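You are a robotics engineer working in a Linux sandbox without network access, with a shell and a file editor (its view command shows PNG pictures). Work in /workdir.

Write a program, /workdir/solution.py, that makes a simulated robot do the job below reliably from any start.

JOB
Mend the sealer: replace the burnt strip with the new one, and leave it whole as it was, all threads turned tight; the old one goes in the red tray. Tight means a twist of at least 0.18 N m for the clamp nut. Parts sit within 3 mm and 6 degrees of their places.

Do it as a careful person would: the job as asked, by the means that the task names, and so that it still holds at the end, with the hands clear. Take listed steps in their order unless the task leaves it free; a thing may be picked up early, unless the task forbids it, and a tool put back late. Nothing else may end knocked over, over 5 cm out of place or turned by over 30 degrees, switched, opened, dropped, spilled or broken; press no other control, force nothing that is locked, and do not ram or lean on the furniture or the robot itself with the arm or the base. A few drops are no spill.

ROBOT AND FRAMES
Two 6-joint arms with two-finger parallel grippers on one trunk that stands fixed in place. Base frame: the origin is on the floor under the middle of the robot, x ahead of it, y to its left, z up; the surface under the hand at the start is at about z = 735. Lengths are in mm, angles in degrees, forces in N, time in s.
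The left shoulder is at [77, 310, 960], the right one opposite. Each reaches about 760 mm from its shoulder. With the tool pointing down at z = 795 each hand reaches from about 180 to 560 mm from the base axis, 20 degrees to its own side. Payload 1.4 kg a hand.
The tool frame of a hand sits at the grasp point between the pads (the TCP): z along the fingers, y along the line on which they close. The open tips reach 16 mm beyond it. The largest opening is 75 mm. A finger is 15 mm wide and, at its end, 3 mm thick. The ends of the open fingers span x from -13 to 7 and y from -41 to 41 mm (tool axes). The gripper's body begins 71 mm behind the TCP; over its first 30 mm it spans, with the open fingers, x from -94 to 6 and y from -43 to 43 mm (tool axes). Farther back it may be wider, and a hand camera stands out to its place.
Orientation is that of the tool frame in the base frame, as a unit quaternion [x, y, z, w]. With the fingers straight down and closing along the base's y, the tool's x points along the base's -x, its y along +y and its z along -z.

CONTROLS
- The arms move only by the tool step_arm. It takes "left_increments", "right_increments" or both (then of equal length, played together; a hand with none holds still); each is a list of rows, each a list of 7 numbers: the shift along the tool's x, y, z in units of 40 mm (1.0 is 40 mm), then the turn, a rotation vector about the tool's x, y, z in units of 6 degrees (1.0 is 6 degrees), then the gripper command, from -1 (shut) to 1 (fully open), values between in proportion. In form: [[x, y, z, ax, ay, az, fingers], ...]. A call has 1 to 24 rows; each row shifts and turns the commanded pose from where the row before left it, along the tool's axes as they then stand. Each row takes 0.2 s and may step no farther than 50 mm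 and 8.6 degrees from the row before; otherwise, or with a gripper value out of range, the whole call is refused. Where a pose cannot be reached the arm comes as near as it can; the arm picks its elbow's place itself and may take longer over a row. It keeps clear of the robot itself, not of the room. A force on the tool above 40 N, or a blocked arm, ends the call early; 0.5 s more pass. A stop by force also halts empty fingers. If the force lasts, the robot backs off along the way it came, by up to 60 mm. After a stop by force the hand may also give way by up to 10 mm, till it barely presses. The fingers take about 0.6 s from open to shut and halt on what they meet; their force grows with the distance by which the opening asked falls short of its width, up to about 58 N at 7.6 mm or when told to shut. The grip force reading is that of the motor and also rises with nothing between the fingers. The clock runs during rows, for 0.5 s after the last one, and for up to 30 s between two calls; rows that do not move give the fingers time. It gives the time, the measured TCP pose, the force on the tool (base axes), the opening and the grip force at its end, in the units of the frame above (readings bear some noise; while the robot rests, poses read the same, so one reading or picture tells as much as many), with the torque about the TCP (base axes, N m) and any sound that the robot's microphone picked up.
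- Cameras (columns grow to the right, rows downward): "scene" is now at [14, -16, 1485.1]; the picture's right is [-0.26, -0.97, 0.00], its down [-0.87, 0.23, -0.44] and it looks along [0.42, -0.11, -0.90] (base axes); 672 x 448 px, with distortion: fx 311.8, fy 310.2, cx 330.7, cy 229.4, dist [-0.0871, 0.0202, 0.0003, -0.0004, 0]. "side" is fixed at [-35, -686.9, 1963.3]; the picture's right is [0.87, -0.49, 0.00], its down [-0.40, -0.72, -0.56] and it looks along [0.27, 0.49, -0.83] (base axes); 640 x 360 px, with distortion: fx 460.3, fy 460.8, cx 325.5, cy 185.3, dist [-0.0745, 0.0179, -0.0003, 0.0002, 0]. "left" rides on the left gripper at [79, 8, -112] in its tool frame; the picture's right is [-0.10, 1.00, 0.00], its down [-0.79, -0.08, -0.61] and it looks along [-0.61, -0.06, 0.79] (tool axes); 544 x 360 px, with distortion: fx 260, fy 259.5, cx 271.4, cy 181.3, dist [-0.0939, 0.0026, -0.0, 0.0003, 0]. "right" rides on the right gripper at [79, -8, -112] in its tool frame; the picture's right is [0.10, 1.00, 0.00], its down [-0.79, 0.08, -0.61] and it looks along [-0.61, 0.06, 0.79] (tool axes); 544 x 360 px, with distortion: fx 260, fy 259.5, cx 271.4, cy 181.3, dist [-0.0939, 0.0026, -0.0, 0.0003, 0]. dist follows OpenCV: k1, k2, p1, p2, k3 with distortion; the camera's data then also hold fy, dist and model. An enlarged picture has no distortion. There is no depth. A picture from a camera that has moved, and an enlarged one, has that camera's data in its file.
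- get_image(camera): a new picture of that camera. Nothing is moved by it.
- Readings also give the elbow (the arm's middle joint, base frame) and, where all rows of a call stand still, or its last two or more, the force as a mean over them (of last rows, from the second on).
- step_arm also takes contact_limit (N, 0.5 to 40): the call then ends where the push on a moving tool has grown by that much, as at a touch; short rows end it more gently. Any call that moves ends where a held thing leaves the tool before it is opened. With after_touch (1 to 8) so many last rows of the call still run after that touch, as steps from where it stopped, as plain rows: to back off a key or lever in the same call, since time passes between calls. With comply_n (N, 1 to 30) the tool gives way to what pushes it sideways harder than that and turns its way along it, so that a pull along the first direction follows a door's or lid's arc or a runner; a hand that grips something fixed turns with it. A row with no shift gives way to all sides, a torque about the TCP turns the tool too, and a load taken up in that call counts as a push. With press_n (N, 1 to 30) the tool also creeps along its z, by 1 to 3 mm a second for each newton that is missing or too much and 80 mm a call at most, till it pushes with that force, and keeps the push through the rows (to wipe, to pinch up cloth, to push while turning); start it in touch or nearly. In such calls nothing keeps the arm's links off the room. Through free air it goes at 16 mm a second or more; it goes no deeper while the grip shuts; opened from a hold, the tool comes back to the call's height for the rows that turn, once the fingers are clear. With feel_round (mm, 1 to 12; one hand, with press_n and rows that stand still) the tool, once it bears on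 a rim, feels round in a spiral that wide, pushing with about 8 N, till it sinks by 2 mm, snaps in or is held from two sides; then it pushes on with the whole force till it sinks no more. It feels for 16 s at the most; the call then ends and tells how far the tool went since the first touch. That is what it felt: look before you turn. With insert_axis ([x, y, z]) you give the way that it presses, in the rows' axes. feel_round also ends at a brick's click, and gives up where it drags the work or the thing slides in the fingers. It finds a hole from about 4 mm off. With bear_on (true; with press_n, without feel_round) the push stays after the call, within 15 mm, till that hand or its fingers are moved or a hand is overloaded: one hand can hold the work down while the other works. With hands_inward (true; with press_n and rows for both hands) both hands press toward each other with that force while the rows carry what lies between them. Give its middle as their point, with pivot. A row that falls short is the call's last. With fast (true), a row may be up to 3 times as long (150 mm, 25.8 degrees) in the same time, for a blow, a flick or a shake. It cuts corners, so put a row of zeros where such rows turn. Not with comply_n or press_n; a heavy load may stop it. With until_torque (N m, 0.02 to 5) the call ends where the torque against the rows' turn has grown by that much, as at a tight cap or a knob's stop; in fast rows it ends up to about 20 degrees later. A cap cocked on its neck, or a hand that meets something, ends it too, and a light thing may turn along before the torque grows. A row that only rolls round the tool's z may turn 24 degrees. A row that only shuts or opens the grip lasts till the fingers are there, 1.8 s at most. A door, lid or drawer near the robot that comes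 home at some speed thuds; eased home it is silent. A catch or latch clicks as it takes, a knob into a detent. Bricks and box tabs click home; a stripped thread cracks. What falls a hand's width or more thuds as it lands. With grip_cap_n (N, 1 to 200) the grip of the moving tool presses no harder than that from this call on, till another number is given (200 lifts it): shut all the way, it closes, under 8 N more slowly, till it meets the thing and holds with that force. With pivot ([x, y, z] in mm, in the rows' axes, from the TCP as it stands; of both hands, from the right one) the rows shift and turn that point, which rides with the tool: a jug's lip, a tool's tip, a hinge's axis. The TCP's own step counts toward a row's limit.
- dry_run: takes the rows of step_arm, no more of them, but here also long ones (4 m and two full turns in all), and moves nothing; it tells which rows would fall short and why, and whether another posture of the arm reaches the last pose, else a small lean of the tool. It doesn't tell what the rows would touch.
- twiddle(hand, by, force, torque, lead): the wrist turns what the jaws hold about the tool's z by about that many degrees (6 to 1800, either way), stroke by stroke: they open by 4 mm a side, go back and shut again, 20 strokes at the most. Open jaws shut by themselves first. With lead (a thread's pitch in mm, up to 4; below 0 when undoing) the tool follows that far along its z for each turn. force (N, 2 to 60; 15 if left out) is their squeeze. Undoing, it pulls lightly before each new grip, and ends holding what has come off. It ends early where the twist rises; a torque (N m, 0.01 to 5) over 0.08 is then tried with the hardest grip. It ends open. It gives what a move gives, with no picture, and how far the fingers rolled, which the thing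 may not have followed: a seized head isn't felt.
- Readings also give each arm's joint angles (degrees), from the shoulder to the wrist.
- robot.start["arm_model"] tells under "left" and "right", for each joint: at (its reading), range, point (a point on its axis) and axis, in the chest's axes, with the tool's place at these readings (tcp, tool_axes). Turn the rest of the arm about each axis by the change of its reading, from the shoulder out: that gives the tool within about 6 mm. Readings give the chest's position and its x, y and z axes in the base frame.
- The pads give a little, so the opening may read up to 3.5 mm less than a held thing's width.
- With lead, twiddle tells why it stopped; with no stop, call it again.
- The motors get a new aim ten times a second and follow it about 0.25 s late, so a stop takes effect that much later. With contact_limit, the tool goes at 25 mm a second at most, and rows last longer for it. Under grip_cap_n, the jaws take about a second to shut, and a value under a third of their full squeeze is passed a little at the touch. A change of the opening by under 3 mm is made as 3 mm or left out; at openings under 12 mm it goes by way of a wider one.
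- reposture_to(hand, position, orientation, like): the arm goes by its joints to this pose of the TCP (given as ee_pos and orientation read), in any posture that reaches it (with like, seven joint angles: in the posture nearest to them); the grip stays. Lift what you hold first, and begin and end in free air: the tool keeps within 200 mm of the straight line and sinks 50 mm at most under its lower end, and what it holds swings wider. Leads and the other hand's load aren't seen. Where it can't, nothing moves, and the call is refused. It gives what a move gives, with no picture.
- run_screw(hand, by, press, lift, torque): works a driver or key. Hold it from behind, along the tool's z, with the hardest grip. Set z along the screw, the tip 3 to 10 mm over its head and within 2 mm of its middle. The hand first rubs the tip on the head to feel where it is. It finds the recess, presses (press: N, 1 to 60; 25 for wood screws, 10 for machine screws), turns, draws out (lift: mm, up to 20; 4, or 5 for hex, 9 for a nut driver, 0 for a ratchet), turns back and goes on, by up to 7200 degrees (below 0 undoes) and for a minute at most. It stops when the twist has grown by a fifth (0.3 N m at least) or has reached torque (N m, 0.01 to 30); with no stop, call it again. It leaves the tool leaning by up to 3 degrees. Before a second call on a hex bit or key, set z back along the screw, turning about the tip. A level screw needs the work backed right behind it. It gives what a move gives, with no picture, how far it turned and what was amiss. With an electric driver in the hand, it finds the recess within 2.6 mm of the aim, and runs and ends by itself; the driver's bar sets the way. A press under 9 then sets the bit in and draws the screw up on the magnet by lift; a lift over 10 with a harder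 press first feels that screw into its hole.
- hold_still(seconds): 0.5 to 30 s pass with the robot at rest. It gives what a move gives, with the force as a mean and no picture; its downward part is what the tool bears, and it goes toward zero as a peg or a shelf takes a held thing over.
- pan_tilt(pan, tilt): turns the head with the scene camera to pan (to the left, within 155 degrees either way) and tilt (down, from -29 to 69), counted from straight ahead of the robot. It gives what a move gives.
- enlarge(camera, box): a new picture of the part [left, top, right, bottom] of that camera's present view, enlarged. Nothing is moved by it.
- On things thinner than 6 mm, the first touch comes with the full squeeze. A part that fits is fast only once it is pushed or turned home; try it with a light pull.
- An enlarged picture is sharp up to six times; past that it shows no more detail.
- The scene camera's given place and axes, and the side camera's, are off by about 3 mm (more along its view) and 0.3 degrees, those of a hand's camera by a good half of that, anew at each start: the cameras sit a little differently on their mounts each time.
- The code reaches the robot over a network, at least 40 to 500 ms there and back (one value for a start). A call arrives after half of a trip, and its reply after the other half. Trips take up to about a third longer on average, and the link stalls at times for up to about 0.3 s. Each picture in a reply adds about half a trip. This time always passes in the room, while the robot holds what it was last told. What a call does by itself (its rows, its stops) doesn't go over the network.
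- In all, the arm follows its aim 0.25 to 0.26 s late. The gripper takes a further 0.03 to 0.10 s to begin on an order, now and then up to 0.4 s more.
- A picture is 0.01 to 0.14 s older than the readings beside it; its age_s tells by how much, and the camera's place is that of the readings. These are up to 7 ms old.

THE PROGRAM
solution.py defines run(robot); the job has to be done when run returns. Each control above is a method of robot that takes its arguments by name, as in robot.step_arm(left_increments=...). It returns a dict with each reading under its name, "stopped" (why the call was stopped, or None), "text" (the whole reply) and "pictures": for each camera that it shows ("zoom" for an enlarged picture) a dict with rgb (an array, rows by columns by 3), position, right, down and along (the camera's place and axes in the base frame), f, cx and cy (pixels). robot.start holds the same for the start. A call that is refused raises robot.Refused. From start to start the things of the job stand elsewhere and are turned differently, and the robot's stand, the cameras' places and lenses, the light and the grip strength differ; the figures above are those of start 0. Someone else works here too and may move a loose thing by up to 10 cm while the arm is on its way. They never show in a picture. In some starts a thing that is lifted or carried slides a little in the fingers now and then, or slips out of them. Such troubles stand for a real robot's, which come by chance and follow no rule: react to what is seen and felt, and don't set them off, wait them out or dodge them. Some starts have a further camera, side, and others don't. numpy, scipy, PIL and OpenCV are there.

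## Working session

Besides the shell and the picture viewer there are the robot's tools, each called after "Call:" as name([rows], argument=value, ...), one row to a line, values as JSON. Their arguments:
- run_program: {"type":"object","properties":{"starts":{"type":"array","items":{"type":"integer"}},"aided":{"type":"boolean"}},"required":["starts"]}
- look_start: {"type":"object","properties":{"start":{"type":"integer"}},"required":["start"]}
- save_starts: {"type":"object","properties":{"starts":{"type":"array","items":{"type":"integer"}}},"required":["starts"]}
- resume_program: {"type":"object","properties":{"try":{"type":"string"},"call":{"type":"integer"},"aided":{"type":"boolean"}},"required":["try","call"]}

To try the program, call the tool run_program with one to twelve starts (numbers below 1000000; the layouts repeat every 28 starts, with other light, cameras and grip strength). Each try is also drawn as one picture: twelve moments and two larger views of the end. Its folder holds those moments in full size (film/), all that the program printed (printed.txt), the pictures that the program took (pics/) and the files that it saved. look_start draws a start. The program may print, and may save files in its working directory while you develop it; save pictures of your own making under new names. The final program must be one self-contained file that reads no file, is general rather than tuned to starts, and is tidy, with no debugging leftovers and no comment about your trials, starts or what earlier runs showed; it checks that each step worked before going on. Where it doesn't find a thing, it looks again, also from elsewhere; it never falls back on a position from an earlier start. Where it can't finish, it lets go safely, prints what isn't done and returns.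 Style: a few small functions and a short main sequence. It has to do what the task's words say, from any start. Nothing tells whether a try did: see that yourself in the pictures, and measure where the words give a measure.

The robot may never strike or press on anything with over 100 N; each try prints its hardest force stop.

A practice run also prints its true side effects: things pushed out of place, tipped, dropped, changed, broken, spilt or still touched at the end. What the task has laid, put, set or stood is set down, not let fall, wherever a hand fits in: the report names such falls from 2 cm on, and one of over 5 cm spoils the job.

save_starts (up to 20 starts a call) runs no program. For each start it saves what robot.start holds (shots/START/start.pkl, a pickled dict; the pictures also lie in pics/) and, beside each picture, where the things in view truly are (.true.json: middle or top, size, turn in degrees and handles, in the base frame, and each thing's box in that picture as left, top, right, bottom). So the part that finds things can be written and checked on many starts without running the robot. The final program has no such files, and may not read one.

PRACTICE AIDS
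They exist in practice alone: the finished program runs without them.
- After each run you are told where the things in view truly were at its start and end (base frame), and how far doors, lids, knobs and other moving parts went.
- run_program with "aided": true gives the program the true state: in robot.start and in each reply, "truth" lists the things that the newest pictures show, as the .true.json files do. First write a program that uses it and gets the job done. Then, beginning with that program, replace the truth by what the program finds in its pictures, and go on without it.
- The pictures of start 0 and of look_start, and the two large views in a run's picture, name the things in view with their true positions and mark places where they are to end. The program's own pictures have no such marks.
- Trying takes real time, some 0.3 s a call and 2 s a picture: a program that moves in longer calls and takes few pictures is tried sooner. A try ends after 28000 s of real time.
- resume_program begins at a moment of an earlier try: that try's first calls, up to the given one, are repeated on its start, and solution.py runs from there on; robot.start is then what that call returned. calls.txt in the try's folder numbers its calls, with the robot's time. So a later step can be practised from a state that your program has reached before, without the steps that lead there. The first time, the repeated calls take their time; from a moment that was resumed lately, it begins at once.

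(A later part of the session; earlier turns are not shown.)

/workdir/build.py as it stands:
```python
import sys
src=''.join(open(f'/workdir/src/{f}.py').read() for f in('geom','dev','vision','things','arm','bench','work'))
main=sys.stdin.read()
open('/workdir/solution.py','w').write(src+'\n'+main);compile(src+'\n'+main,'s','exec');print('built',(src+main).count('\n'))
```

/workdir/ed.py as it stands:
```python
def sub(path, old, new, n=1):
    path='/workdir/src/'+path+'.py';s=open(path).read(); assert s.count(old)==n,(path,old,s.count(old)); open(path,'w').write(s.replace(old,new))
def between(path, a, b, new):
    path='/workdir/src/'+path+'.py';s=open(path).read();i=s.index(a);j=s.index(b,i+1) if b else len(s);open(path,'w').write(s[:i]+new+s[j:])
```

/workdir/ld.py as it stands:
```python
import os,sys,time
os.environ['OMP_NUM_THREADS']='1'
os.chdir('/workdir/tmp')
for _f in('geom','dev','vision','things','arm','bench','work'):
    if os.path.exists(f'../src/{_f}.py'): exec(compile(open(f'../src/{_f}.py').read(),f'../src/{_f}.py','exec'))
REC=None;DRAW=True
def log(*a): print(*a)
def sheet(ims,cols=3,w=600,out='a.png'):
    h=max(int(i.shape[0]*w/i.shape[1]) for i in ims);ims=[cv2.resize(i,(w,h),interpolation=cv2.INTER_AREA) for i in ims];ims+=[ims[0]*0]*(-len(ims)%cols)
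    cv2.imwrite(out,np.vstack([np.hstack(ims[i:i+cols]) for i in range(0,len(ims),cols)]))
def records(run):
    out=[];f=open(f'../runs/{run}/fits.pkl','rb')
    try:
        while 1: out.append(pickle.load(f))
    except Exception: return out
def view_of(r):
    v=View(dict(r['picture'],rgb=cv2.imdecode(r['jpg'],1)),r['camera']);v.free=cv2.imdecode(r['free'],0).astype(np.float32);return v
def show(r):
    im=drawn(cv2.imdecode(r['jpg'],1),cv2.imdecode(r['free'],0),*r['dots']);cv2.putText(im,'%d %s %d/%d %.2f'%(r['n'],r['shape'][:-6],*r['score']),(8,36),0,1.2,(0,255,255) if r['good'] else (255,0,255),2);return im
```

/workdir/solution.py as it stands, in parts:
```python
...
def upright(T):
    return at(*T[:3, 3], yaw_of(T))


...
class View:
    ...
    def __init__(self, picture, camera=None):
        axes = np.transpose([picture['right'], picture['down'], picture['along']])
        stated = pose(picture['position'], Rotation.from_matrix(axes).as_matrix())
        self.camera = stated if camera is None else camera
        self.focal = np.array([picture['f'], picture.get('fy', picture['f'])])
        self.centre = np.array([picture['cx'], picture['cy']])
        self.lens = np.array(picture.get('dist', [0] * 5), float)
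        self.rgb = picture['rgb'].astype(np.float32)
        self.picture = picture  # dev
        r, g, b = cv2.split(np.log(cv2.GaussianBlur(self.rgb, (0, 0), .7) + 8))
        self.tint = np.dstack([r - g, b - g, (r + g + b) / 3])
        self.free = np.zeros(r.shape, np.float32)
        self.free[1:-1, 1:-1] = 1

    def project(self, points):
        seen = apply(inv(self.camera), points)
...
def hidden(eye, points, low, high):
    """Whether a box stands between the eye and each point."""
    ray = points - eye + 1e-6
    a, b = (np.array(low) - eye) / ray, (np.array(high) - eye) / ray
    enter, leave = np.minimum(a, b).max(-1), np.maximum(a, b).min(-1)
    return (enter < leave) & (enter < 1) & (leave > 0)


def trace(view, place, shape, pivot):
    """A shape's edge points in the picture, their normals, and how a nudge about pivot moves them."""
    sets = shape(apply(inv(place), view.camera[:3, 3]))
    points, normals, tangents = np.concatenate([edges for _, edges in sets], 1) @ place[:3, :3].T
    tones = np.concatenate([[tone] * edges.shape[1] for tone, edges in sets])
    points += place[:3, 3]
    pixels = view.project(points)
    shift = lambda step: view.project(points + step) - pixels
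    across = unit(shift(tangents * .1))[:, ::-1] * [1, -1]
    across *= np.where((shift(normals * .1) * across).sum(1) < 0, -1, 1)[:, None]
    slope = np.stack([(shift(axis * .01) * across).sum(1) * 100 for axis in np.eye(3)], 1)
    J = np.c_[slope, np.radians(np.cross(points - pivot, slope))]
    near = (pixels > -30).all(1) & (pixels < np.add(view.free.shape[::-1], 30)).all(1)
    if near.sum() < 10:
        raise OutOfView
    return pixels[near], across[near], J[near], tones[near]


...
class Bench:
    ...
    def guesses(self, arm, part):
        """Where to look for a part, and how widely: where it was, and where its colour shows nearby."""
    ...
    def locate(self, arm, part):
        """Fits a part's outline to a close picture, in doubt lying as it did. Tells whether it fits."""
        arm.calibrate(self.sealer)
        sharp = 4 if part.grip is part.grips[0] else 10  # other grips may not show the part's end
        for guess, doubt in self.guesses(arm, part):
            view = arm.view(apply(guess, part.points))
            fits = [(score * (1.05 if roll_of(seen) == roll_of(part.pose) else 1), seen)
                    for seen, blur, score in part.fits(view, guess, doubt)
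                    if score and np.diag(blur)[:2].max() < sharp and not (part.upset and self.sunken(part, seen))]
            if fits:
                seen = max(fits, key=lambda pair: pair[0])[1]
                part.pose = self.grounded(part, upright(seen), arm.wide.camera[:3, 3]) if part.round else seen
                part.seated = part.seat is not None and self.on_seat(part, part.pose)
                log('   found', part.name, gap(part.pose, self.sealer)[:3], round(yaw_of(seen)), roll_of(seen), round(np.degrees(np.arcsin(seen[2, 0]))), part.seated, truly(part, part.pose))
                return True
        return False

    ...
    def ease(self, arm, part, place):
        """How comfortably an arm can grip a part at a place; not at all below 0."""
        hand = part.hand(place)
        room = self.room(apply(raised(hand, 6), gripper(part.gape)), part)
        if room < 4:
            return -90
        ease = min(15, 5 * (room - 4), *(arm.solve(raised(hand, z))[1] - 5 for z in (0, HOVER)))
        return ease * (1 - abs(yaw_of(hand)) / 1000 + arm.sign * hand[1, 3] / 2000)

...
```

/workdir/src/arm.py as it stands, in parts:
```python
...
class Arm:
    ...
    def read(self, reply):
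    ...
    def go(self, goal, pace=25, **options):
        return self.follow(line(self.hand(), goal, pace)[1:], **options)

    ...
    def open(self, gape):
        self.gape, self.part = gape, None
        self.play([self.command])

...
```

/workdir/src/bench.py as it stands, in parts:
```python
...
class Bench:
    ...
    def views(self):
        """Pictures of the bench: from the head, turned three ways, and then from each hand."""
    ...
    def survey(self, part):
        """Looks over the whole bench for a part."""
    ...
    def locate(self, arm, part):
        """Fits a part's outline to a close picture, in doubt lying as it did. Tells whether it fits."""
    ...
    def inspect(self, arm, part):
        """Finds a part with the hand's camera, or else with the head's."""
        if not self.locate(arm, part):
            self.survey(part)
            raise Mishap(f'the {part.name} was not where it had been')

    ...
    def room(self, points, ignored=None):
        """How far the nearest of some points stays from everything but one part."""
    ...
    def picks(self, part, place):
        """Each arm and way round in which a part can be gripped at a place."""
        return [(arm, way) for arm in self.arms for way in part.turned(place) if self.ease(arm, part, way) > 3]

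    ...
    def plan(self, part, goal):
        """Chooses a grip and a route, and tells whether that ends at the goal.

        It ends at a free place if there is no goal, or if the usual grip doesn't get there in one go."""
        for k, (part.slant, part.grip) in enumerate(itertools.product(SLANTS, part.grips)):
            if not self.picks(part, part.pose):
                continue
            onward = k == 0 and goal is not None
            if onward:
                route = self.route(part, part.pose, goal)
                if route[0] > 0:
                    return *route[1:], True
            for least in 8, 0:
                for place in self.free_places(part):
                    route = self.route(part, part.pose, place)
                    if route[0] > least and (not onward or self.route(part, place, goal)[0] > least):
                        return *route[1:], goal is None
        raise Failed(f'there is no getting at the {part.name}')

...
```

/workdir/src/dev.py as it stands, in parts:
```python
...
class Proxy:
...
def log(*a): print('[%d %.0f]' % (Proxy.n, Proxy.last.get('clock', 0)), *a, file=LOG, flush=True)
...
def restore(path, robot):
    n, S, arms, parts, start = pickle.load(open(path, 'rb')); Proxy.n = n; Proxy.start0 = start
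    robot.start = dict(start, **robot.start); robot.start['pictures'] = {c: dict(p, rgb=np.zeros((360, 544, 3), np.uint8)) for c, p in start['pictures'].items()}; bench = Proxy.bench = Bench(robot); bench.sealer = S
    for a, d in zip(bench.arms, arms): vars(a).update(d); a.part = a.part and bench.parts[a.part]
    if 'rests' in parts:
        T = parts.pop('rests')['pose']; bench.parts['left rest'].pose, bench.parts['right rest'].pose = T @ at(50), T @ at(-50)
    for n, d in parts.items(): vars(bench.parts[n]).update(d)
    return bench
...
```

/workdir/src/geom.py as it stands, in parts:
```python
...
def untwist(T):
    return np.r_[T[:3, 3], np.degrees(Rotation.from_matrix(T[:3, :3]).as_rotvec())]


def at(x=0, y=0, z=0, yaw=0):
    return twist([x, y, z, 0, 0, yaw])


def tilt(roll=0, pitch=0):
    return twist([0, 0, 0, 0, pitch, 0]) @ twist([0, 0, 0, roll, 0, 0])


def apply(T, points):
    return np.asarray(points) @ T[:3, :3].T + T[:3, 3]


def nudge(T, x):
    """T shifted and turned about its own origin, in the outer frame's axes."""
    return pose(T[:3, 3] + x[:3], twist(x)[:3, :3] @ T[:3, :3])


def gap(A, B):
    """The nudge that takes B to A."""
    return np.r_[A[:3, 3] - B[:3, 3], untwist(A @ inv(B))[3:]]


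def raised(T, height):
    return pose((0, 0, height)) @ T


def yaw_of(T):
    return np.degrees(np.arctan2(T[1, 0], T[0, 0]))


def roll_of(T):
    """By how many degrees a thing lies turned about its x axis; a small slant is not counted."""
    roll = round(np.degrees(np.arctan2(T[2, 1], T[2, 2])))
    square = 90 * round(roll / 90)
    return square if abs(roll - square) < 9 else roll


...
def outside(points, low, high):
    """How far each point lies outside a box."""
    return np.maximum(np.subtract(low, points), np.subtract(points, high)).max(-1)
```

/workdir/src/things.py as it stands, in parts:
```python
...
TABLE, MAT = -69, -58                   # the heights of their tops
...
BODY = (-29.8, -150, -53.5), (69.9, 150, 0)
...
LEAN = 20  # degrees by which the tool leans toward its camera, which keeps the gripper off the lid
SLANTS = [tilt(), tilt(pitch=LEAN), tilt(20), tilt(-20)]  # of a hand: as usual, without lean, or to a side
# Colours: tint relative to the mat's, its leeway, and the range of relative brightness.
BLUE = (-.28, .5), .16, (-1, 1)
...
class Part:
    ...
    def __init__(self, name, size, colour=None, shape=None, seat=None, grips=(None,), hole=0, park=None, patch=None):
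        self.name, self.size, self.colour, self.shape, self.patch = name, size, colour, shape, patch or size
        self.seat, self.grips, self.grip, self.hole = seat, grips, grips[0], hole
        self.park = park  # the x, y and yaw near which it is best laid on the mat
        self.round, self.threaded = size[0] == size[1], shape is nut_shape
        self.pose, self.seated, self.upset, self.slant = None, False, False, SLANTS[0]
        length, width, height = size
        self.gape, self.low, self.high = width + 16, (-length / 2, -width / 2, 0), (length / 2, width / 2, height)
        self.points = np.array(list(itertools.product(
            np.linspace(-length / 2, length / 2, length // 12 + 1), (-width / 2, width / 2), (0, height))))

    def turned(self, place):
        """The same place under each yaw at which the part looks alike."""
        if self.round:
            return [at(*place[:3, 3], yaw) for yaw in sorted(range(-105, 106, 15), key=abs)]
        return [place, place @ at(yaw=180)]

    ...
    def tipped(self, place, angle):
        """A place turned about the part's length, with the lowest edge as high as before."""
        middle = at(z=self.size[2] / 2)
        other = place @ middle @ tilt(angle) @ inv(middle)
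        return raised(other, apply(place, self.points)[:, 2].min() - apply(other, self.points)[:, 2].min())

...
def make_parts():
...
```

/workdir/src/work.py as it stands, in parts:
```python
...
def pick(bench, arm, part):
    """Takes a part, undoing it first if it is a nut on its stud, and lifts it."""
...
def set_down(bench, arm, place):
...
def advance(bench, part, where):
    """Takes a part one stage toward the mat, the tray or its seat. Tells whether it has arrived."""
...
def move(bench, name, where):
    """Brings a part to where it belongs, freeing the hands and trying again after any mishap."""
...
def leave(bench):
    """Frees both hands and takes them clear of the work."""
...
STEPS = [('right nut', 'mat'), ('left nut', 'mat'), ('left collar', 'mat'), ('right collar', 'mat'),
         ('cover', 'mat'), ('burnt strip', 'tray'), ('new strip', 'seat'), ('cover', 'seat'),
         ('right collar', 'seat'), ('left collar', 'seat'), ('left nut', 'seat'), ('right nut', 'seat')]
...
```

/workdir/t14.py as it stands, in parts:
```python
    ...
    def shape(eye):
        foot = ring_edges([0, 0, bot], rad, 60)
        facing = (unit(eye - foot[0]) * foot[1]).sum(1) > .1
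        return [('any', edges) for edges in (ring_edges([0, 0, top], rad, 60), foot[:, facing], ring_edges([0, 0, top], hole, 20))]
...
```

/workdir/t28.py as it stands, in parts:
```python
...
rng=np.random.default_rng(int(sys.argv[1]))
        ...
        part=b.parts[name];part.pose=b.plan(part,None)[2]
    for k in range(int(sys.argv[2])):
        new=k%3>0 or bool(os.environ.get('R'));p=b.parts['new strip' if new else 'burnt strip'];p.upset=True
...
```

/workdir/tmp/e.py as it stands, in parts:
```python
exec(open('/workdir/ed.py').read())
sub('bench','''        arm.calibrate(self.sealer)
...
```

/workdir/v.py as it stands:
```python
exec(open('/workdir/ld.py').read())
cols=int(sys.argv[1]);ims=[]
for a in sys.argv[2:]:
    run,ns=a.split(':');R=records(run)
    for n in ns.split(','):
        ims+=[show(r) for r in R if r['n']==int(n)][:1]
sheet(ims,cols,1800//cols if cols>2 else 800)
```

```bash
cd /workdir && export OMP_NUM_THREADS=1 && python3 - <<'EOF'
s=open('t28.py').read()
a=s.index("    for k in range(int(sys.argv[2])):")
s=s[:a]+'''    home={k:p.pose for k,p in b.parts.items()}
    for k in range(int(sys.argv[2])):
        for kk,pp in b.parts.items(): pp.pose=home[kk]
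        name=rng.choice(['new strip','new strip','new strip','burnt strip','cover','cover','left collar','right collar','left nut','right nut']);p=b.parts[name];p.upset=True
        where='tray' if name=='burnt strip' else 'seat'
        order=[n_ for n_,w in STEPS[5:]]
        for n_ in order[:order.index(name)]: b.parts[n_].pose=S@at(-30,330,-54) if n_=='burnt strip' else S@b.parts[n_].seat
        start=gap(home[name],S)[:2];end=np.array((-30,330)) if where=='tray' else p.seat[:2,3];moved=rng.uniform()<.5 and name!='burnt strip'
        for _ in range(999):
            f=rng.uniform()
            if moved: a_=rng.uniform(0,7);xy=start+rng.uniform(5,100)*np.array([np.cos(a_),np.sin(a_)]);yaw=90+rng.normal(0,12);roll=0
            else: xy=start+(end-start)*f+rng.normal(0,(25,20));yaw=90+rng.normal(0,20)-(90*f*rng.choice([-1,1]) if where=='tray' else 0);roll=rng.choice([0,0,90,-90,180]) if 'strip' in name else 0
            top=outside(xy,BODY[0][:2],BODY[1][:2])<0
            p.pose=p.tipped(S@at(*xy,0 if top else MAT,yaw),roll)
            if b.room(apply(raised(p.pose,1),p.points),p)>0 and apply(p.pose,p.points)[:,0].min()>185: break
        p.park=make_parts()[p.name].park;ST=dict(p=p,log=[]);t=time.time()
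        try:
            for i in range(8):
                if advance(b,p,where):break
                p.pose=nudge(p.pose,np.r_[rng.normal(0,4,2),0,0,0,rng.normal(0,1.5)])
                ST['log'][-1]+='(%d,%d,%d,r%d)'%(*gap(p.pose,S)[:2],yaw_of(p.pose),roll_of(p.pose))
            else: ST['log'].append('LOOP')
        except Failed as e: ST['log'].append('FAILED '+str(e)[:22])
        print(n,name,'moved' if moved else 'fell','top' if top else 'mat',xy.round(),round(yaw),roll,'%.0fs'%(time.time()-t),*ST['log'],flush=True)
'''
open('t32.py','w').write(s)
EOF
(timeout 560 python3 t32.py 1 45 7 4 1 0 > tmp/t32a.txt 2>&1 &) ; timeout 560 python3 t32.py 2 45 6 2 8 3 > tmp/t32b.txt 2>&1; sleep 5; wc -l tmp/t32?.txt; grep -h -E "LOOP|FAILED|Error" tmp/t32?.txt | cut -c1-200
```

```text
  180 tmp/t32a.txt
  180 tmp/t32b.txt
  360 total
7 right nut moved mat [  63. -168.] 106 0 0s FAILED there is no getting at
4 left nut fell top [ 45. 115.] 66 0 0s FAILED there is no getting at
4 left nut fell top [ 30. 136.] 62 0 0s FAILED there is no getting at
4 left collar fell mat [-57. 134.] 107 0 0s FAILED there is no getting at
1 new strip fell mat [ -53. -121.] 105 0 26s FAILED there is no getting at
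1 right collar fell mat [  11. -165.] 82 0 0s FAILED there is no getting at
1 right nut fell mat [  10. -168.] 95 0 0s FAILED there is no getting at
0 right nut moved mat [  57. -177.] 95 0 0s FAILED there is no getting at
0 new strip fell top [46. -1.] 91 0 0s FAILED there is no getting at
0 right collar fell mat [ -28. -169.] 86 0 0s FAILED there is no getting at
6 left nut fell mat [ 17. 171.] 70 0 0s FAILED there is no getting at
6 right nut moved mat [  68. -179.] 97 0 0s FAILED there is no getting at
6 right collar fell mat [ -49. -152.] 76 0 0s FAILED there is no getting at
6 left collar fell mat [-56. 120.] 90 0 0s FAILED there is no getting at
6 new strip fell mat [-47. -75.] 88 180 1s FAILED there is no getting at
6 right nut fell mat [  45. -169.] 71 0 0s FAILED there is no getting at
2 right collar moved mat [ -48. -154.] 71 0 0s FAILED there is no getting at
2 left nut moved mat [ 88. 177.] 93 0 0s FAILED there is no getting at
8 left collar fell mat [-33. 170.] 121 0 0s FAILED there is no getting at
```

```bash
cd /workdir && awk -F'[][ ]' '$2>=385 && $2<=432' runs/049_start2629/log.txt | grep -v -E "look|settle" | cut -c1-150; cat mkdrops.sh dlog.sh
```

```text
[385 622]    found cover [-120.17   60.28  -57.7 ] 90 0 0 False 
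[388 626]    squeeze 24.6
[389 628]    pull [-1.53 -2.04 40.97] [-2.7 -0.6 -2. ] 24.6
[390 628]    hold [-0.41  1.31  0.01 -0.29 -0.51 -0.12] 
[390 628] CHECKPOINT picked call 390
[391 631] STOP stopped in row 6 (right hand): the held thing left the tool; the commanded pose is now the measured one ['clock: 630.6', "right joints 
[392 632] MISHAP the right arm was stopped on its way: stopped in row 6 (right hand): the held thing left the tool; the commanded pose is now the meas
[399 641]    search cover [(array([-122.03,   33.88,   92.  ]), 0.81), (array([ 65.85, 148.07,  88.  ]), 0.09)]
[399 641]    surveyed cover [-122.03   33.88  -58.      0.      0.     92.  ] 
[399 641] MOVE cover seat right [-122.03   33.88] 92 0 [0. 0.] 90 True -70.0 [0. 0.]
[402 647]    found cover [-120.95   35.65  -57.72] 90 0 0 False 
[406 651]    found cover [-120.76   35.44  -57.81] 90 0 0 False 
[410 656]    squeeze 24.6
[411 658] STOP stopped in row 6 (right hand): the held thing left the tool; the commanded pose is now the measured one ['clock: 657.9', "right joints 
[411 658]    pull [-0.07  0.28 32.19] [-0.5 -0.3 -2.1] 0.0
[411 658] MISHAP the cover slipped out of the fingers
[418 667]    search cover [(array([-126.03,   31.87,   92.  ]), 0.81), (array([ 67.85, 148.07,  88.  ]), 0.09)]
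[418 667]    surveyed cover [-126.03   31.87  -58.      0.      0.     92.  ] 
[418 667] MOVE cover seat right [-126.03   31.87] 92 0 [0. 0.] 90 True -70.0 [0. 0.]
[422 674]    found cover [-124.56   32.05  -57.48] 90 0 1 False 
[426 677]    found cover [-124.47   31.48  -57.51] 90 0 0 False 
[428 681]    squeeze 24.6
[429 683]    pull [-2.39 -2.89 42.88] [ 1.5  1.3 -3. ] 24.6
[430 683]    hold [ 1.11  1.26  1.35 -0.41 -0.68 -0.22] 
[430 683] CHECKPOINT picked call 430
sed "s/RUN/$1/;s/CALL/$2/;s/SEED/1/;s/WHERE/'$3'/;s/PLAN/$4/" drops.txt | python3 build.py
grep -vE "settle|look|sealer_shape|squeeze|pull|CHECKPOINT|search|STOP.*held thing|  down|FIT| hold |PATHS|tipped" runs/${1:-$(ls runs | tail -1)}/log.txt | sed 's/  */ /g; s/False //; s/TRUE/T/; s/new strip/ns/; s/burnt strip/bs/' | sed "s,\[.clock.*can: ,," | sed -E 's/([0-9])\.[0-9]+/\1/g; s/\. / /g; s/\.\]/]/g; s/\[ /[/g'| cut -c1-150
```

```bash
cd /workdir && export OMP_NUM_THREADS=1 && python3 - <<'EOF'
exec(open('/workdir/ed.py').read())
sub('things','''SLANTS = [tilt(), tilt(pitch=LEAN), tilt(20), tilt(-20)]  # of a hand: as usual, without lean, or to a side
''','''# A hand's slants: as usual, without the lean, to either side, with more lean, and leaning back.
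SLANTS = [tilt(), tilt(pitch=LEAN), tilt(20), tilt(-20), tilt(pitch=-15), tilt(pitch=2 * LEAN)]
''')
EOF
(timeout 570 python3 t32.py 1 45 7 4 1 0 > tmp/t32a.txt 2>&1 &) ; timeout 570 python3 t32.py 2 45 6 2 8 3 > tmp/t32b.txt 2>&1; sleep 5; wc -l tmp/t32?.txt; grep -h -E "LOOP|FAILED|Error" tmp/t32?.txt | cut -c1-200
```

```text
  180 tmp/t32a.txt
  180 tmp/t32b.txt
  360 total
0 new strip fell top [46. -1.] 91 0 0s FAILED there is no getting at
0 right collar fell mat [ -28. -169.] 86 0 0s FAILED there is no getting at
6 left collar fell mat [-17. 170.] 92 0 0s FAILED there is no getting at
6 left nut moved mat [ 73. 161.] 127 0 0s FAILED there is no getting at
3 left nut moved mat [ 93. 189.] 92 0 0s FAILED there is no getting at
```

```bash
cd /workdir && python3 build.py <<'EOF'
def run(robot):
    robot=Proxy(robot);bench=restore('/workdir/runs/049_start2340/ck_655.pkl',robot)
    try:
        move(bench,'right nut','seat');leave(bench)
    except Exception:
        import traceback; log('CRASH', traceback.format_exc()[-400:])
EOF
```

```text
built 1451
```

Call:
resume_program(try="049_start2340", call=655)

```text
start 2340: the program ran to its end; ended at 1110 s after 131 calls; force stops 0; side effects: none; picture: runs/050_start2340/film.png
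truly, at the start (base frame, mm): new strip middle [360.0, -320.0, 759.0], turned -90.0 degrees; strip cover middle [495.0, -50.0, 811.0], turned -90.0 degrees; clamp collar middle [495.0, 70.0, 813.0], turned -90.0 degrees; clamp collar middle [495.0, -170.0, 813.0], turned -90.0 degrees; clamp nut middle [495.0, 70.0, 826.0], turned -90.0 degrees; clamp nut middle [495.0, -170.0, 826.0], turned -90.0 degrees; red tray top [465.0, 280.0, 750.0], turned -90.0 degrees; scrap tray middle [465.0, 280.0, 759.0], turned -90.0 degrees; green work board middle [445.0, -50.0, 744.0], turned -90.0 degrees; bag sealer middle [512.0, -50.0, 810.0], turned -90.0 degrees
truly, at the end (base frame, mm): new strip middle [496.0, -50.0, 809.0], turned -90.0 degrees; strip cover middle [496.0, -50.0, 811.0], turned -90.0 degrees; clamp collar middle [495.0, 71.0, 813.0], turned -98.0 degrees; clamp collar middle [495.0, -170.0, 813.0], turned -91.0 degrees; clamp nut middle [495.0, 70.0, 826.0], turned -83.0 degrees; clamp nut middle [495.0, -170.0, 826.0], turned -64.0 degrees; burnt strip middle [465.0, 284.0, 755.0], turned 0.0 degrees; red tray top [465.0, 280.0, 750.0], turned -90.0 degrees; scrap tray middle [465.0, 280.0, 759.0], turned -90.0 degrees
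```

```bash
cd /workdir && bash dlog.sh | grep -v -E "stroke|  nut " | head -40
```

```text
[655 903] MOVE right nut seat right [2 -200] 0 0 [0 -120 ] 0 True 0 [0 0]
[664 917] surveyed right nut [-67 -148 -58 0 0 -0 ] 
[664 917] MISHAP the right nut was not where it had been
[664 917] MOVE right nut seat right [-67 -148] 15 0 [0 -120 ] 0 True 0 [0 0]
[667 921] found right nut [-66 -146 -58 ] 15 0 0 
[670 923] found right nut [-65 -146 -58 ] 15 0 0 
[686 935] ALIGNED right nut 2 [-0 0 15 -0 -0 -0]
[688 937] holes [-0 -0 5 -0 -0 5] [0 0 2]
[688 937] INSERTED right nut 0
[694 946] nut [-1 0 -1] 
[701 960] nut [-0 0 0] 
[708 974] nut [-0 -0 0] 
[716 988] nut [0 -0 -0] 
[723 1001] nut [0 0 0] 
[730 1014] nut [-0 0 -0] 
[737 1027] nut [-0 -0 -1 ] 
[745 1041] nut [-0 0 -0 ] 
[753 1055] nut [0 -0 -0] 
[761 1069] nut [0 0 -0] 
[768 1082] nut [0 0 0] 
[776 1096] nut [0 0 -1] 
[778 1101] STOP stopped in row 17 (right hand): the torque grew by the amount asked; the commanded pose is now the measured one ['clock: 1101', "right
[779 1102] twist [0 -0 0] [-4 -3 -0]
[785 1106] found right nut [0 -119 15] 0 0 0 True 
```

```bash
cd /workdir && python3 build.py <<'EOF'
def run(robot):
    robot=Proxy(robot);bench=restore('/workdir/runs/049_start2340/ck_655.pkl',robot);part=bench.parts['right nut'];S=bench.sealer
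    try:
        move(bench,'right nut','mat')
        for xy in (-52,-115),(57,-174),(10,-170),(-50,-30),(66,-170):
            spot=S@at(*xy,MAT)
            for part.slant in SLANTS:
                route=bench.route(part,part.pose,spot)
                if route[0]>0: break
            else: log('NO WAY',xy);continue
            log('PUT',xy,untwist(part.slant)[3:5],route[1].side,round(yaw_of(route[3])))
            part.pose=route[2];pick(bench,route[1],part)
            try: set_down(bench,route[1],route[3])
            except Mishap as m: log('MISHAP in put',m)
            part.pose=None
            move(bench,'right nut','mat')
        leave(bench)
    except Exception:
        import traceback; log('CRASH', traceback.format_exc()[-400:])
EOF
```

```text
built 1464
```

Call:
resume_program(try="049_start2340", call=655)

```text
start 2340: the program ran to its end; ended at 1183 s after 265 calls; force stops 0; side effects: none; picture: runs/051_start2340/film.png
truly, at the start (base frame, mm): new strip middle [360.0, -320.0, 759.0], turned -90.0 degrees; strip cover middle [495.0, -50.0, 811.0], turned -90.0 degrees; clamp collar middle [495.0, 70.0, 813.0], turned -90.0 degrees; clamp collar middle [495.0, -170.0, 813.0], turned -90.0 degrees; clamp nut middle [495.0, 70.0, 826.0], turned -90.0 degrees; clamp nut middle [495.0, -170.0, 826.0], turned -90.0 degrees; red tray top [465.0, 280.0, 750.0], turned -90.0 degrees; scrap tray middle [465.0, 280.0, 759.0], turned -90.0 degrees; green work board middle [445.0, -50.0, 744.0], turned -90.0 degrees; bag sealer middle [512.0, -50.0, 810.0], turned -90.0 degrees
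truly, at the end (base frame, mm): strip cover middle [496.0, -50.0, 811.0], turned -90.0 degrees; clamp collar middle [495.0, 71.0, 813.0], turned -98.0 degrees; clamp collar middle [495.0, -170.0, 813.0], turned -90.0 degrees; clamp nut middle [495.0, 70.0, 826.0], turned -83.0 degrees; clamp nut middle [502.0, -221.0, 753.0], turned -136.0 degrees; burnt strip middle [465.0, 283.0, 755.0], turned 0.0 degrees; red tray top [465.0, 280.0, 750.0], turned -90.0 degrees; scrap tray middle [465.0, 280.0, 759.0], turned -90.0 degrees
```

```bash
cd /workdir && bash dlog.sh | head -70
```

```text
[655 903] MOVE right nut mat right [2 -200] 0 0 [1 -200 ] 0 True 0 [0 0]
[666 917] surveyed right nut [-67 -148 -58 0 0 -0 ] 
[666 917] MISHAP the right nut was not where it had been
[666 917] MOVE right nut mat right [-67 -148] 15 0 [1 -200 ] 0 True 0 [0 0]
[670 922] found right nut [-65 -146 -58 ] 15 0 0 
[673 924] found right nut [-65 -146 -58 ] 15 0 0 
[688 938] found right nut [1 -200 -58 ] 0 0 0 
[688 938] NO WAY (-52, -115)
[688 938] PUT (57, -174) [0 -15] right 90
[691 942] found right nut [2 -200 -58 ] 0 0 0 
[694 943] found right nut [2 -200 -58 ] 0 0 0 
[710 960] found right nut [58 -175 -58 ] 90 0 0 
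[714 965] surveyed right nut [58 -177 -58 0 0 89 ] 
[714 965] MOVE right nut mat right [58 -177] 90 0 [1 -200 ] 0 True 0 [0 -15]
[718 971] found right nut [57 -175 -58 ] 90 0 0 
[721 972] found right nut [57 -174 -58 ] 90 0 0 
[737 990] found right nut [2 -199 -58 ] 0 0 0 
[737 990] PUT (10, -170) [0 20] right -90
[740 992] found right nut [-0 -200 -58 ] 0 0 -1 
[743 994] found right nut [-0 -200 -58 ] 0 0 0 
[765 1015] surveyed right nut [8 -173 -58 -0 -0 -90] 
[765 1015] MISHAP in put the right nut was not where it had been
[768 1016] surveyed right nut [8 -173 -58 0 0 89 ] 
[768 1016] MOVE right nut mat right [8 -173] -75 0 [1 -200 ] 0 True 0 [0 20]
[778 1027] surveyed right nut [8 -173 -58 0 0 -75 ] 
[778 1027] MISHAP the right nut was not where it had been
[778 1027] MOVE right nut mat right [8 -173] -75 0 [1 -200 ] 0 True 0 [0 20]
[788 1038] surveyed right nut [8 -173 -58 0 0 -75 ] 
[788 1038] MISHAP the right nut was not where it had been
[788 1038] MOVE right nut mat right [8 -173] -75 0 [1 -200 ] 0 True 0 [0 20]
[799 1050] surveyed right nut [8 -173 -58 0 0 -75 ] 
[799 1050] MISHAP the right nut was not where it had been
[799 1050] MOVE right nut mat right [8 -173] -75 0 [1 -200 ] 0 True 0 [0 20]
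[809 1061] surveyed right nut [8 -173 -58 0 0 -75 ] 
[809 1061] MISHAP the right nut was not where it had been
[809 1061] MOVE right nut mat right [8 -173] -75 0 [1 -200 ] 0 True 0 [0 20]
[819 1072] surveyed right nut [8 -173 -58 0 0 -75 ] 
[819 1072] MISHAP the right nut was not where it had been
[819 1072] MOVE right nut mat right [8 -173] -75 0 [1 -200 ] 0 True 0 [0 20]
[829 1083] surveyed right nut [8 -173 -58 0 0 -75 ] 
[829 1083] MISHAP the right nut was not where it had been
[829 1083] MOVE right nut mat right [8 -173] -75 0 [1 -200 ] 0 True 0 [0 20]
[839 1094] surveyed right nut [8 -173 -58 0 0 -75 ] 
[839 1094] MISHAP the right nut was not where it had been
[839 1094] MOVE right nut mat right [8 -173] -75 0 [1 -200 ] 0 True 0 [0 20]
[849 1105] surveyed right nut [8 -173 -58 0 0 -75 ] 
[849 1105] MISHAP the right nut was not where it had been
[849 1105] MOVE right nut mat right [8 -173] -75 0 [1 -200 ] 0 True 0 [0 20]
[859 1116] surveyed right nut [8 -173 -58 0 0 -75 ] 
[859 1116] MISHAP the right nut was not where it had been
[859 1116] MOVE right nut mat right [8 -173] -75 0 [1 -200 ] 0 True 0 [0 20]
[869 1127] surveyed right nut [8 -173 -58 0 0 -75 ] 
[869 1127] MISHAP the right nut was not where it had been
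[869 1127] MOVE right nut mat right [8 -173] -75 0 [1 -200 ] 0 True 0 [0 20]
[879 1138] surveyed right nut [8 -173 -58 0 0 -75 ] 
[879 1138] MISHAP the right nut was not where it had been
[879 1138] MOVE right nut mat right [8 -173] -75 0 [1 -200 ] 0 True 0 [0 20]
[889 1149] surveyed right nut [8 -173 -58 0 0 -75 ] 
[889 1149] MISHAP the right nut was not where it had been
[889 1149] MOVE right nut mat right [8 -173] -75 0 [1 -200 ] 0 True 0 [0 20]
[900 1160] surveyed right nut [8 -173 -58 0 0 -75 ] 
[900 1160] MISHAP the right nut was not where it had been
[900 1160] MOVE right nut mat right [8 -173] -75 0 [1 -200 ] 0 True 0 [0 20]
[910 1172] surveyed right nut [8 -173 -58 0 0 -75 ] 
[910 1172] MISHAP the right nut was not where it had been
[910 1172] MOVE right nut mat right [8 -173] -75 0 [1 -200 ] 0 True 0 [0 20]
[920 1182] surveyed right nut [8 -173 -58 0 0 -75 ] 
[920 1182] MISHAP the right nut was not where it had been
[920 1182] CRASH Traceback (most recent call last):
 File "solution.py", line 1462, in run
```

```bash
cd /workdir && awk -F'[][ ]' '$2>=770 && $2<=776' runs/051_start2340/log.txt | cut -c1-150; python3 v.py 3 051_start2340:773,774,775
```

```text
[770 1021]    look [-0.02  0.25  0.71 -0.03  0.02  0.26] tip [   9.27 -174.4    -4.05] sd [0.2  0.15 0.23]
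[771 1021]    FIT nut_shape BAD 69 96 0.2
[771 1021]    search right nut [(array([   8.92, -173.96,    0.  ]), 0.63), (array([  -3.22, -148.02,    0.  ]), 0.28)]
[772 1021]    FIT nut_shape BAD 69 96 0.16
[774 1021]    FIT nut_shape BAD 24 97 0.03
```

View /workdir/tmp/a.png

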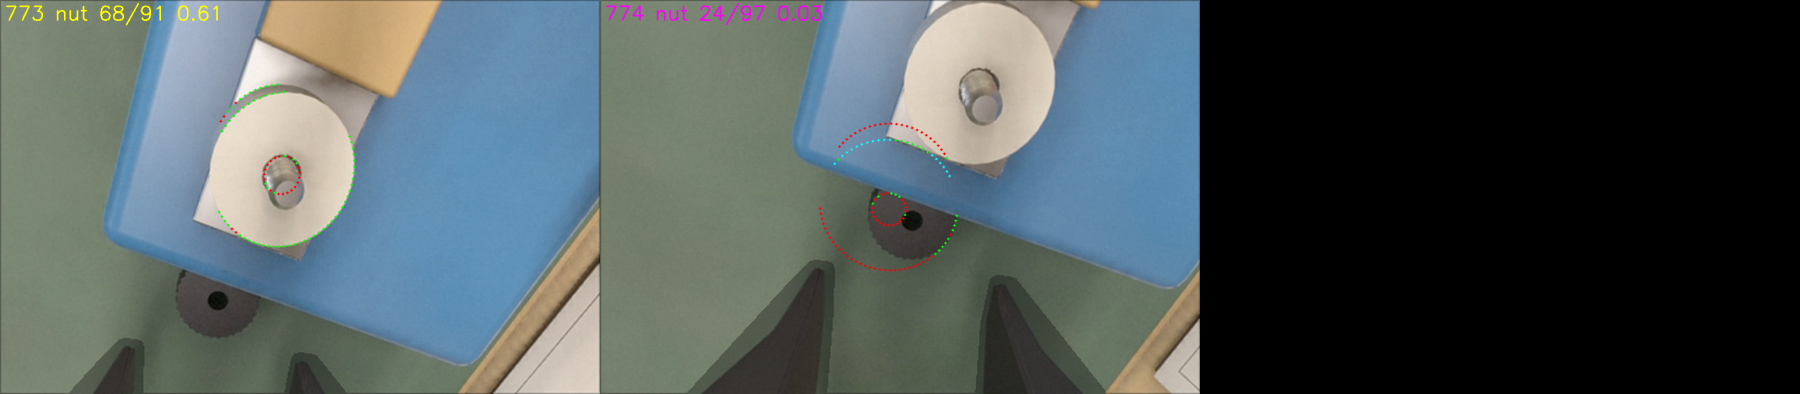

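```bash
cd /workdir && export OMP_NUM_THREADS=1 && python3 - <<'EOF'
exec(open('/workdir/ed.py').read())
between('things','''    def shows_end(''','''    def turned(''','''    def usual(self):
        """Whether it is to be held in the usual way, the one that shows it best."""
        return self.grip is self.grips[0] and self.slant is SLANTS[0]

''')
sub('things','''        self.pose, self.seated, self.upset, self.slant = None, False, False, SLANTS[0]
''','''        self.pose, self.seated, self.upset, self.slant = None, False, False, SLANTS[0]
        self.unseen = 0   # how many times running a hand has looked for it in vain
''')
sub('arm','part.shows_end()','part.usual()')
sub('bench','part.shows_end()','part.usual()')
sub('bench','''        if not self.locate(arm, part):
            self.survey(part)
''','''        part.unseen = 0 if self.locate(arm, part) else part.unseen + 1
        if part.unseen:
            self.survey(part)
''')
sub('bench','''        It ends at a free place if there is no goal, or if the usual grip doesn't get there in one go."""
        for k, (part.slant, part.grip) in enumerate(itertools.product(SLANTS, part.grips)):
            if not self.picks(part, part.pose):
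                continue
            if k == 0 and goal is not None:
''','''        It ends at a free place if there is no goal, or if the usual grip doesn't get there in one go.
        For a part that a hand keeps failing to see, other grips come first, since they give other views."""
        choices = [(part.slant, part.grip) for part.slant, part.grip in itertools.product(SLANTS, part.grips)
                   if self.picks(part, part.pose)]
        first = part.unseen // 2 % max(1, len(choices))
        for part.slant, part.grip in choices[first:] + choices[:first]:
            if part.usual() and goal is not None:
''')
EOF
python3 build.py <<'EOF'
def run(robot):
    robot=Proxy(robot);bench=restore('/workdir/runs/049_start2340/ck_655.pkl',robot);part=bench.parts['right nut'];S=bench.sealer
    try:
        move(bench,'right nut','mat')
        for xy in (10,-170),(-56,-115),(-58,-30),(66,-170),(-40,-165):
            spot=S@at(*xy,MAT)
            for part.slant in SLANTS:
                route=bench.route(part,part.pose,spot)
                if route[0]>0: break
            else: log('NO WAY',xy);continue
            log('PUT',xy,untwist(part.slant)[3:5],route[1].side,round(yaw_of(route[3])))
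            part.pose=route[2];pick(bench,route[1],part)
            try: set_down(bench,route[1],route[3])
            except Mishap as m: log('MISHAP in put',m)
            part.pose=None;part.unseen=0
            move(bench,'right nut','mat')
        leave(bench)
    except Exception:
        import traceback; log('CRASH', traceback.format_exc()[-400:])
EOF
```

```text
built 1468
```

Call:
resume_program(try="049_start2340", call=655)

```text
start 2340: the program ran to its end; ended at 1177 s after 208 calls; force stops 0; side effects: none; picture: runs/052_start2340/film.png
truly, at the start (base frame, mm): new strip middle [360.0, -320.0, 759.0], turned -90.0 degrees; strip cover middle [495.0, -50.0, 811.0], turned -90.0 degrees; clamp collar middle [495.0, 70.0, 813.0], turned -90.0 degrees; clamp collar middle [495.0, -170.0, 813.0], turned -90.0 degrees; clamp nut middle [495.0, 70.0, 826.0], turned -90.0 degrees; clamp nut middle [495.0, -170.0, 826.0], turned -90.0 degrees; red tray top [465.0, 280.0, 750.0], turned -90.0 degrees; scrap tray middle [465.0, 280.0, 759.0], turned -90.0 degrees; green work board middle [445.0, -50.0, 744.0], turned -90.0 degrees; bag sealer middle [512.0, -50.0, 810.0], turned -90.0 degrees
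truly, at the end (base frame, mm): strip cover middle [496.0, -50.0, 811.0], turned -90.0 degrees; clamp collar middle [495.0, 71.0, 813.0], turned -98.0 degrees; clamp collar middle [495.0, -170.0, 813.0], turned -90.0 degrees; clamp nut middle [495.0, 70.0, 826.0], turned -83.0 degrees; clamp nut middle [501.0, -220.0, 753.0], turned -137.0 degrees; burnt strip middle [465.0, 283.0, 755.0], turned 0.0 degrees; red tray top [465.0, 280.0, 750.0], turned -90.0 degrees; bag sealer middle [512.0, -50.0, 810.0], turned -90.0 degrees; green work board middle [445.0, -50.0, 744.0], turned -90.0 degrees; sealer leaflet middle [720.0, -50.0, 868.0], turned -90.0 degrees; scrap tray middle [465.0, 280.0, 759.0], turned -90.0 degrees
```

```bash
cd /workdir && bash dlog.sh | grep -v -E "surveyed|found" | head -40
```

```text
[655 903] MOVE right nut mat right [2 -200] 0 0 [1 -200 ] 0 True 0 [0 0]
[659 912] MISHAP the right nut has been moved
[663 918] MOVE right nut mat right [-14 -187] 90 0 [1 -200 ] 0 True 0 [0 0]
[674 959] MISHAP the right nut was not where it had been
[674 959] MOVE right nut mat right [-67 -148] 15 0 [1 -200 ] 0 True 0 [0 0]
[696 980] PUT (10, -170) [0 20] right -90
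[721 1004] MOVE right nut mat right [6 -173] -75 0 [1 -200 ] 0 True 0 [0 20]
[731 1015] MISHAP the right nut was not where it had been
[731 1015] MOVE right nut mat right [6 -173] -75 0 [1 -200 ] 0 True 0 [0 20]
[741 1026] MISHAP the right nut was not where it had been
[741 1026] MOVE right nut mat right [6 -173] 90 0 [1 -200 ] 0 True 0 [0 -15]
[744 1031] MISHAP the right nut has been moved
[748 1038] MOVE right nut mat right [6 -169] -90 0 [1 -200 ] 0 True 0 [0 20]
[760 1052] MISHAP the right nut was not where it had been
[760 1052] MOVE right nut mat right [6 -173] -75 0 [1 -200 ] 0 True 0 [0 20]
[771 1064] MISHAP the right nut was not where it had been
[771 1064] MOVE right nut mat right [6 -173] 90 0 [1 -200 ] 0 True 0 [0 -15]
[774 1068] MISHAP the right nut has been moved
[778 1075] MOVE right nut mat right [7 -170] -90 0 [1 -200 ] 0 True 0 [0 20]
[787 1086] MISHAP the right nut was not where it had been
[787 1086] MOVE right nut mat right [6 -173] -75 0 [1 -200 ] 0 True 0 [0 20]
[798 1098] MISHAP the right nut was not where it had been
[798 1098] MOVE right nut mat right [6 -173] 90 0 [1 -200 ] 0 True 0 [0 -15]
[802 1103] MISHAP the right nut has been moved
[806 1110] MOVE right nut mat right [7 -170] -90 0 [1 -200 ] 0 True 0 [0 20]
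[818 1124] MISHAP the right nut was not where it had been
[818 1124] MOVE right nut mat right [6 -173] -75 0 [1 -200 ] 0 True 0 [0 20]
[828 1135] MISHAP the right nut was not where it had been
[828 1135] MOVE right nut mat right [6 -173] 90 0 [1 -200 ] 0 True 0 [0 -15]
[834 1141] MISHAP the right nut has been moved
[838 1148] MOVE right nut mat right [7 -170] -90 0 [1 -200 ] 0 True 0 [0 20]
[850 1161] MISHAP the right nut was not where it had been
[850 1161] MOVE right nut mat right [6 -173] -75 0 [1 -200 ] 0 True 0 [0 20]
[860 1172] MISHAP the right nut was not where it had been
[860 1172] MOVE right nut mat right [6 -173] 90 0 [1 -200 ] 0 True 0 [0 -15]
[863 1177] MISHAP the right nut has been moved
[863 1177] CRASH Traceback (most recent call last):
 File "solution.py", line 1466, in run
 move(bench,'right nut','mat')
 ~~~~^^^^^^^^^^^^^^^^^^^^^^^^^
```

```bash
cd /workdir && export OMP_NUM_THREADS=1 && python3 - <<'EOF'
exec(open('/workdir/ed.py').read())
sub('vision','''        self.free[1:-1, 1:-1] = 1
''','''        self.free[1:-1, 1:-1] = 1
        self.hides = lambda points: np.zeros(len(points), bool)  # whether a known thing is in front of each
''')
sub('vision','''    near = (pixels > -30).all(1) & (pixels < np.add(view.free.shape[::-1], 30)).all(1)
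''','''    near = (outside(pixels, (0, 0), view.free.shape[::-1]) < 30) & ~view.hides(points)
''')
sub('bench','''        sharp = 4 if part.usual() else 10
        for guess, doubt in self.guesses(arm, part):
            view = arm.view(apply(guess, part.points))
''','''        eye, sharp = arm.wide.camera[:3, 3], 4 if part.usual() else 10
        for guess, doubt in self.guesses(arm, part):
            view = arm.view(apply(guess, part.points))
            view.hides = lambda points: self.behind(eye, points)
''')
sub('bench','''upright(seen), arm.wide.camera[:3, 3])''','''upright(seen), eye)''')
sub('bench','''    def possible(self''','''    def behind(self, eye, points):
        """Whether the sealer's body, short of its rounded top, hides each of some points from an eye."""
        local = apply(inv(self.sealer), np.vstack([eye, points]))
        return hidden(local[0], local[1:], BODY[0], np.subtract(BODY[1], [0, 0, 5]))

    def possible(self''')
sub('bench','''        if room < 4:
            return -90''','''        if room < 3:
            return -90''')
EOF
tail -22 solution.py | sed -n '/^def run/,$p' > tmp/main_wall.txt; head -3 tmp/main_wall.txt; python3 build.py < tmp/main_wall.txt
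```

```text
def run(robot):
    robot=Proxy(robot);bench=restore('/workdir/runs/049_start2340/ck_655.pkl',robot);part=bench.parts['right nut'];S=bench.sealer
    try:
built 1475
```

Call:
resume_program(try="049_start2340", call=655)

```text
start 2340: the program ran to its end; ended at 1028 s after 114 calls; force stops 1, the hardest at 40 N; side effects: sealer nut1 is still touched; picture: runs/053_start2340/film.png
truly, at the start (base frame, mm): new strip middle [360.0, -320.0, 759.0], turned -90.0 degrees; strip cover middle [495.0, -50.0, 811.0], turned -90.0 degrees; clamp collar middle [495.0, 70.0, 813.0], turned -90.0 degrees; clamp collar middle [495.0, -170.0, 813.0], turned -90.0 degrees; clamp nut middle [495.0, 70.0, 826.0], turned -90.0 degrees; clamp nut middle [495.0, -170.0, 826.0], turned -90.0 degrees; red tray top [465.0, 280.0, 750.0], turned -90.0 degrees; scrap tray middle [465.0, 280.0, 759.0], turned -90.0 degrees; green work board middle [445.0, -50.0, 744.0], turned -90.0 degrees; bag sealer middle [512.0, -50.0, 810.0], turned -90.0 degrees
truly, at the end (base frame, mm): strip cover middle [496.0, -50.0, 811.0], turned -90.0 degrees; clamp collar middle [495.0, 71.0, 813.0], turned -98.0 degrees; clamp collar middle [495.0, -170.0, 813.0], turned -90.0 degrees; clamp nut middle [495.0, 70.0, 826.0], turned -83.0 degrees; clamp nut middle [513.0, -250.0, 760.0], turned -78.0 degrees; burnt strip middle [465.0, 283.0, 755.0], turned 0.0 degrees; red tray top [465.0, 280.0, 750.0], turned -90.0 degrees; bag sealer middle [512.0, -50.0, 810.0], turned -90.0 degrees; green work board middle [445.0, -50.0, 744.0], turned -90.0 degrees; sealer leaflet middle [720.0, -50.0, 868.0], turned -90.0 degrees; scrap tray middle [465.0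, 280.0, 759.0], turned -90.0 degrees
```

```bash
cd /workdir && bash dlog.sh | grep -v -E "surveyed|found" | head -40
```

```text
[655 903] MOVE right nut mat right [2 -200] 0 0 [1 -200 ] 0 True 0 [0 0]
[666 918] MISHAP the right nut was not where it had been
[666 918] MOVE right nut mat right [-67 -148] 15 0 [1 -200 ] 0 True 0 [0 0]
[687 939] PUT (10, -170) [0 20] right -90
[712 962] MOVE right nut mat right [10 -173] -75 0 [1 -200 ] 0 True 0 [0 20]
[723 976] MISHAP the right nut was not where it had been
[723 976] MOVE right nut mat right [10 -173] -75 0 [1 -200 ] 0 True 0 [0 20]
[734 989] MISHAP the right nut was not where it had been
[734 989] MOVE right nut mat right [10 -173] -75 0 [1 -200 ] 0 True 0 [0 20]
[755 1013] NO WAY (-56, -115)
[755 1013] PUT (-58, -30) [-20 0] right 75
[764 1024] BORNE [0 -1 8] 1
[766 1026] BORNE [-1 -1 8 ] 1
[767 1026] BORNE [-0 -0 8] 1
[768 1027] BORNE [-1 -1 7] 1
[769 1028] STOP stopped in row 1 (right hand): the force on the tool passed its limit at 40 N (the readings are from after the stop); the commanded po
[769 1028] CRASH ack (most recent call last):
 File "solution.py", line 1469, in run
 part.pose=route[2];pick(bench,route[1],part)
 ~~~~^^^^^^^^^^^^^^^^^^^^^
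 File "solution.py", line 1103, in pick
 grasp(arm, part)
 ~~~~~^^^^^^^^^^^
 File "solution.py", line 1115, in grasp
 raise Mishap(f'the fingers missed the {part.name}')
<run_path>.Mishap: the fingers missed the right nut
```

```bash
cd /workdir && awk -F'[][ ]' '($2>=714 && $2<=742) || ($2>=755)' runs/053_start2340/log.txt | grep -v -E "look|search|CHECK|^ |^<" | cut -c1-150; python3 v.py 3 053_start2340:716,727,737
```

```text
[715 968]    found right nut [  10.27 -171.1   -58.  ] -75 0 0 False 
[716 970]    settle 1 [ 0.99  0.32 -0.8   0.07 -0.25 -0.15]
[717 970]    FIT sealer_shape BAD 30 31 0.92
[717 970]    FIT sealer_shape BAD 30 31 0.91
[718 970]    FIT nut_shape BAD 44 46 0.83
[719 970]    FIT nut_shape BAD 45 46 0.9
[723 976]    surveyed right nut [  10.92 -173.94  -58.      0.      0.    -75.3 ] 
[723 976] MISHAP the right nut was not where it had been
[723 976] MOVE right nut mat right [  10.92 -173.94] -75 0 [   1.05 -200.  ] 0 True 0.0 [ 0. 20.]
[724 981]    settle 0 [ 1.2  -0.4  -0.86 -0.05 -0.02 -0.15]
[726 981]    found right nut [  10.43 -171.27  -58.  ] -75 0 0 False 
[727 982]    settle 1 [-0.12 -0.36 -1.   -0.21  0.21 -0.18]
[728 982]    FIT sealer_shape BAD 28 30 0.84
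[728 982]    FIT sealer_shape BAD 28 30 0.82
[729 982]    FIT nut_shape BAD 43 49 0.62
[730 982]    FIT nut_shape BAD 43 49 0.55
[734 989]    surveyed right nut [  10.92 -173.94  -58.      0.      0.    -75.3 ] 
[734 989] MISHAP the right nut was not where it had been
[734 989] MOVE right nut mat right [  10.92 -173.94] -75 0 [   1.05 -200.  ] 0 True 0.0 [ 0. 20.]
[735 994]    settle 0 [ 0.01  0.57 -2.36  0.03  0.16 -0.28]
[737 994]    found right nut [  10.26 -171.14  -58.  ] -75 0 0 False 
[738 996]    settle 1 [-0.23  0.83 -1.58  0.09  0.08 -0.18]
[739 996]    FIT sealer_shape BAD 32 32 1.0
[739 996]    FIT sealer_shape BAD 32 32 1.0
[740 996]    found right nut [   9.95 -170.16  -58.  ] -75 0 0 False 
[741 998]    settle 1 [ 0.07  0.59  0.11  0.1   0.08 -0.16]
[742 1000]    squeeze 25.7
[755 1013]    found right nut [   0.46 -200.11  -58.  ] 0 0 -1 False 
[755 1013] NO WAY (-56, -115)
[755 1013] PUT (-58, -30) [-20.   0.] right 75
[756 1018]    settle 0 [-0.43 -0.34 -1.64  0.34  0.4  -0.07]
[758 1018]    found right nut [   1.06 -200.41  -58.  ] 90 0 0 False 
[760 1021]    settle 2 [ 0.74 -1.42 -0.14  0.01 -0.19 -0.4 ]
[761 1021]    FIT sealer_shape BAD 38 38 1.0
[761 1021]    FIT sealer_shape BAD 38 38 1.0
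[762 1021]    found right nut [   1.08 -198.54  -58.  ] 90 0 0 False 
[764 1024]    BORNE [ 0.4 -1.1  8.1] 1
[766 1026]    BORNE [-1.2 -1.2  8. ] 1
[767 1026]    BORNE [-0.6 -0.7  8.6] 1
[768 1027]    BORNE [-1.6 -1.1  7.4] 1
[768 1027]    settle 5 [-2.4   0.1  -3.67 -0.1   0.51  0.03]
[769 1028] STOP stopped in row 1 (right hand): the force on the tool passed its limit at 40 N (the readings are from after the stop); the commanded po
[769 1028]    squeeze 9.1
[769 1028] CRASH ack (most recent call last):
```

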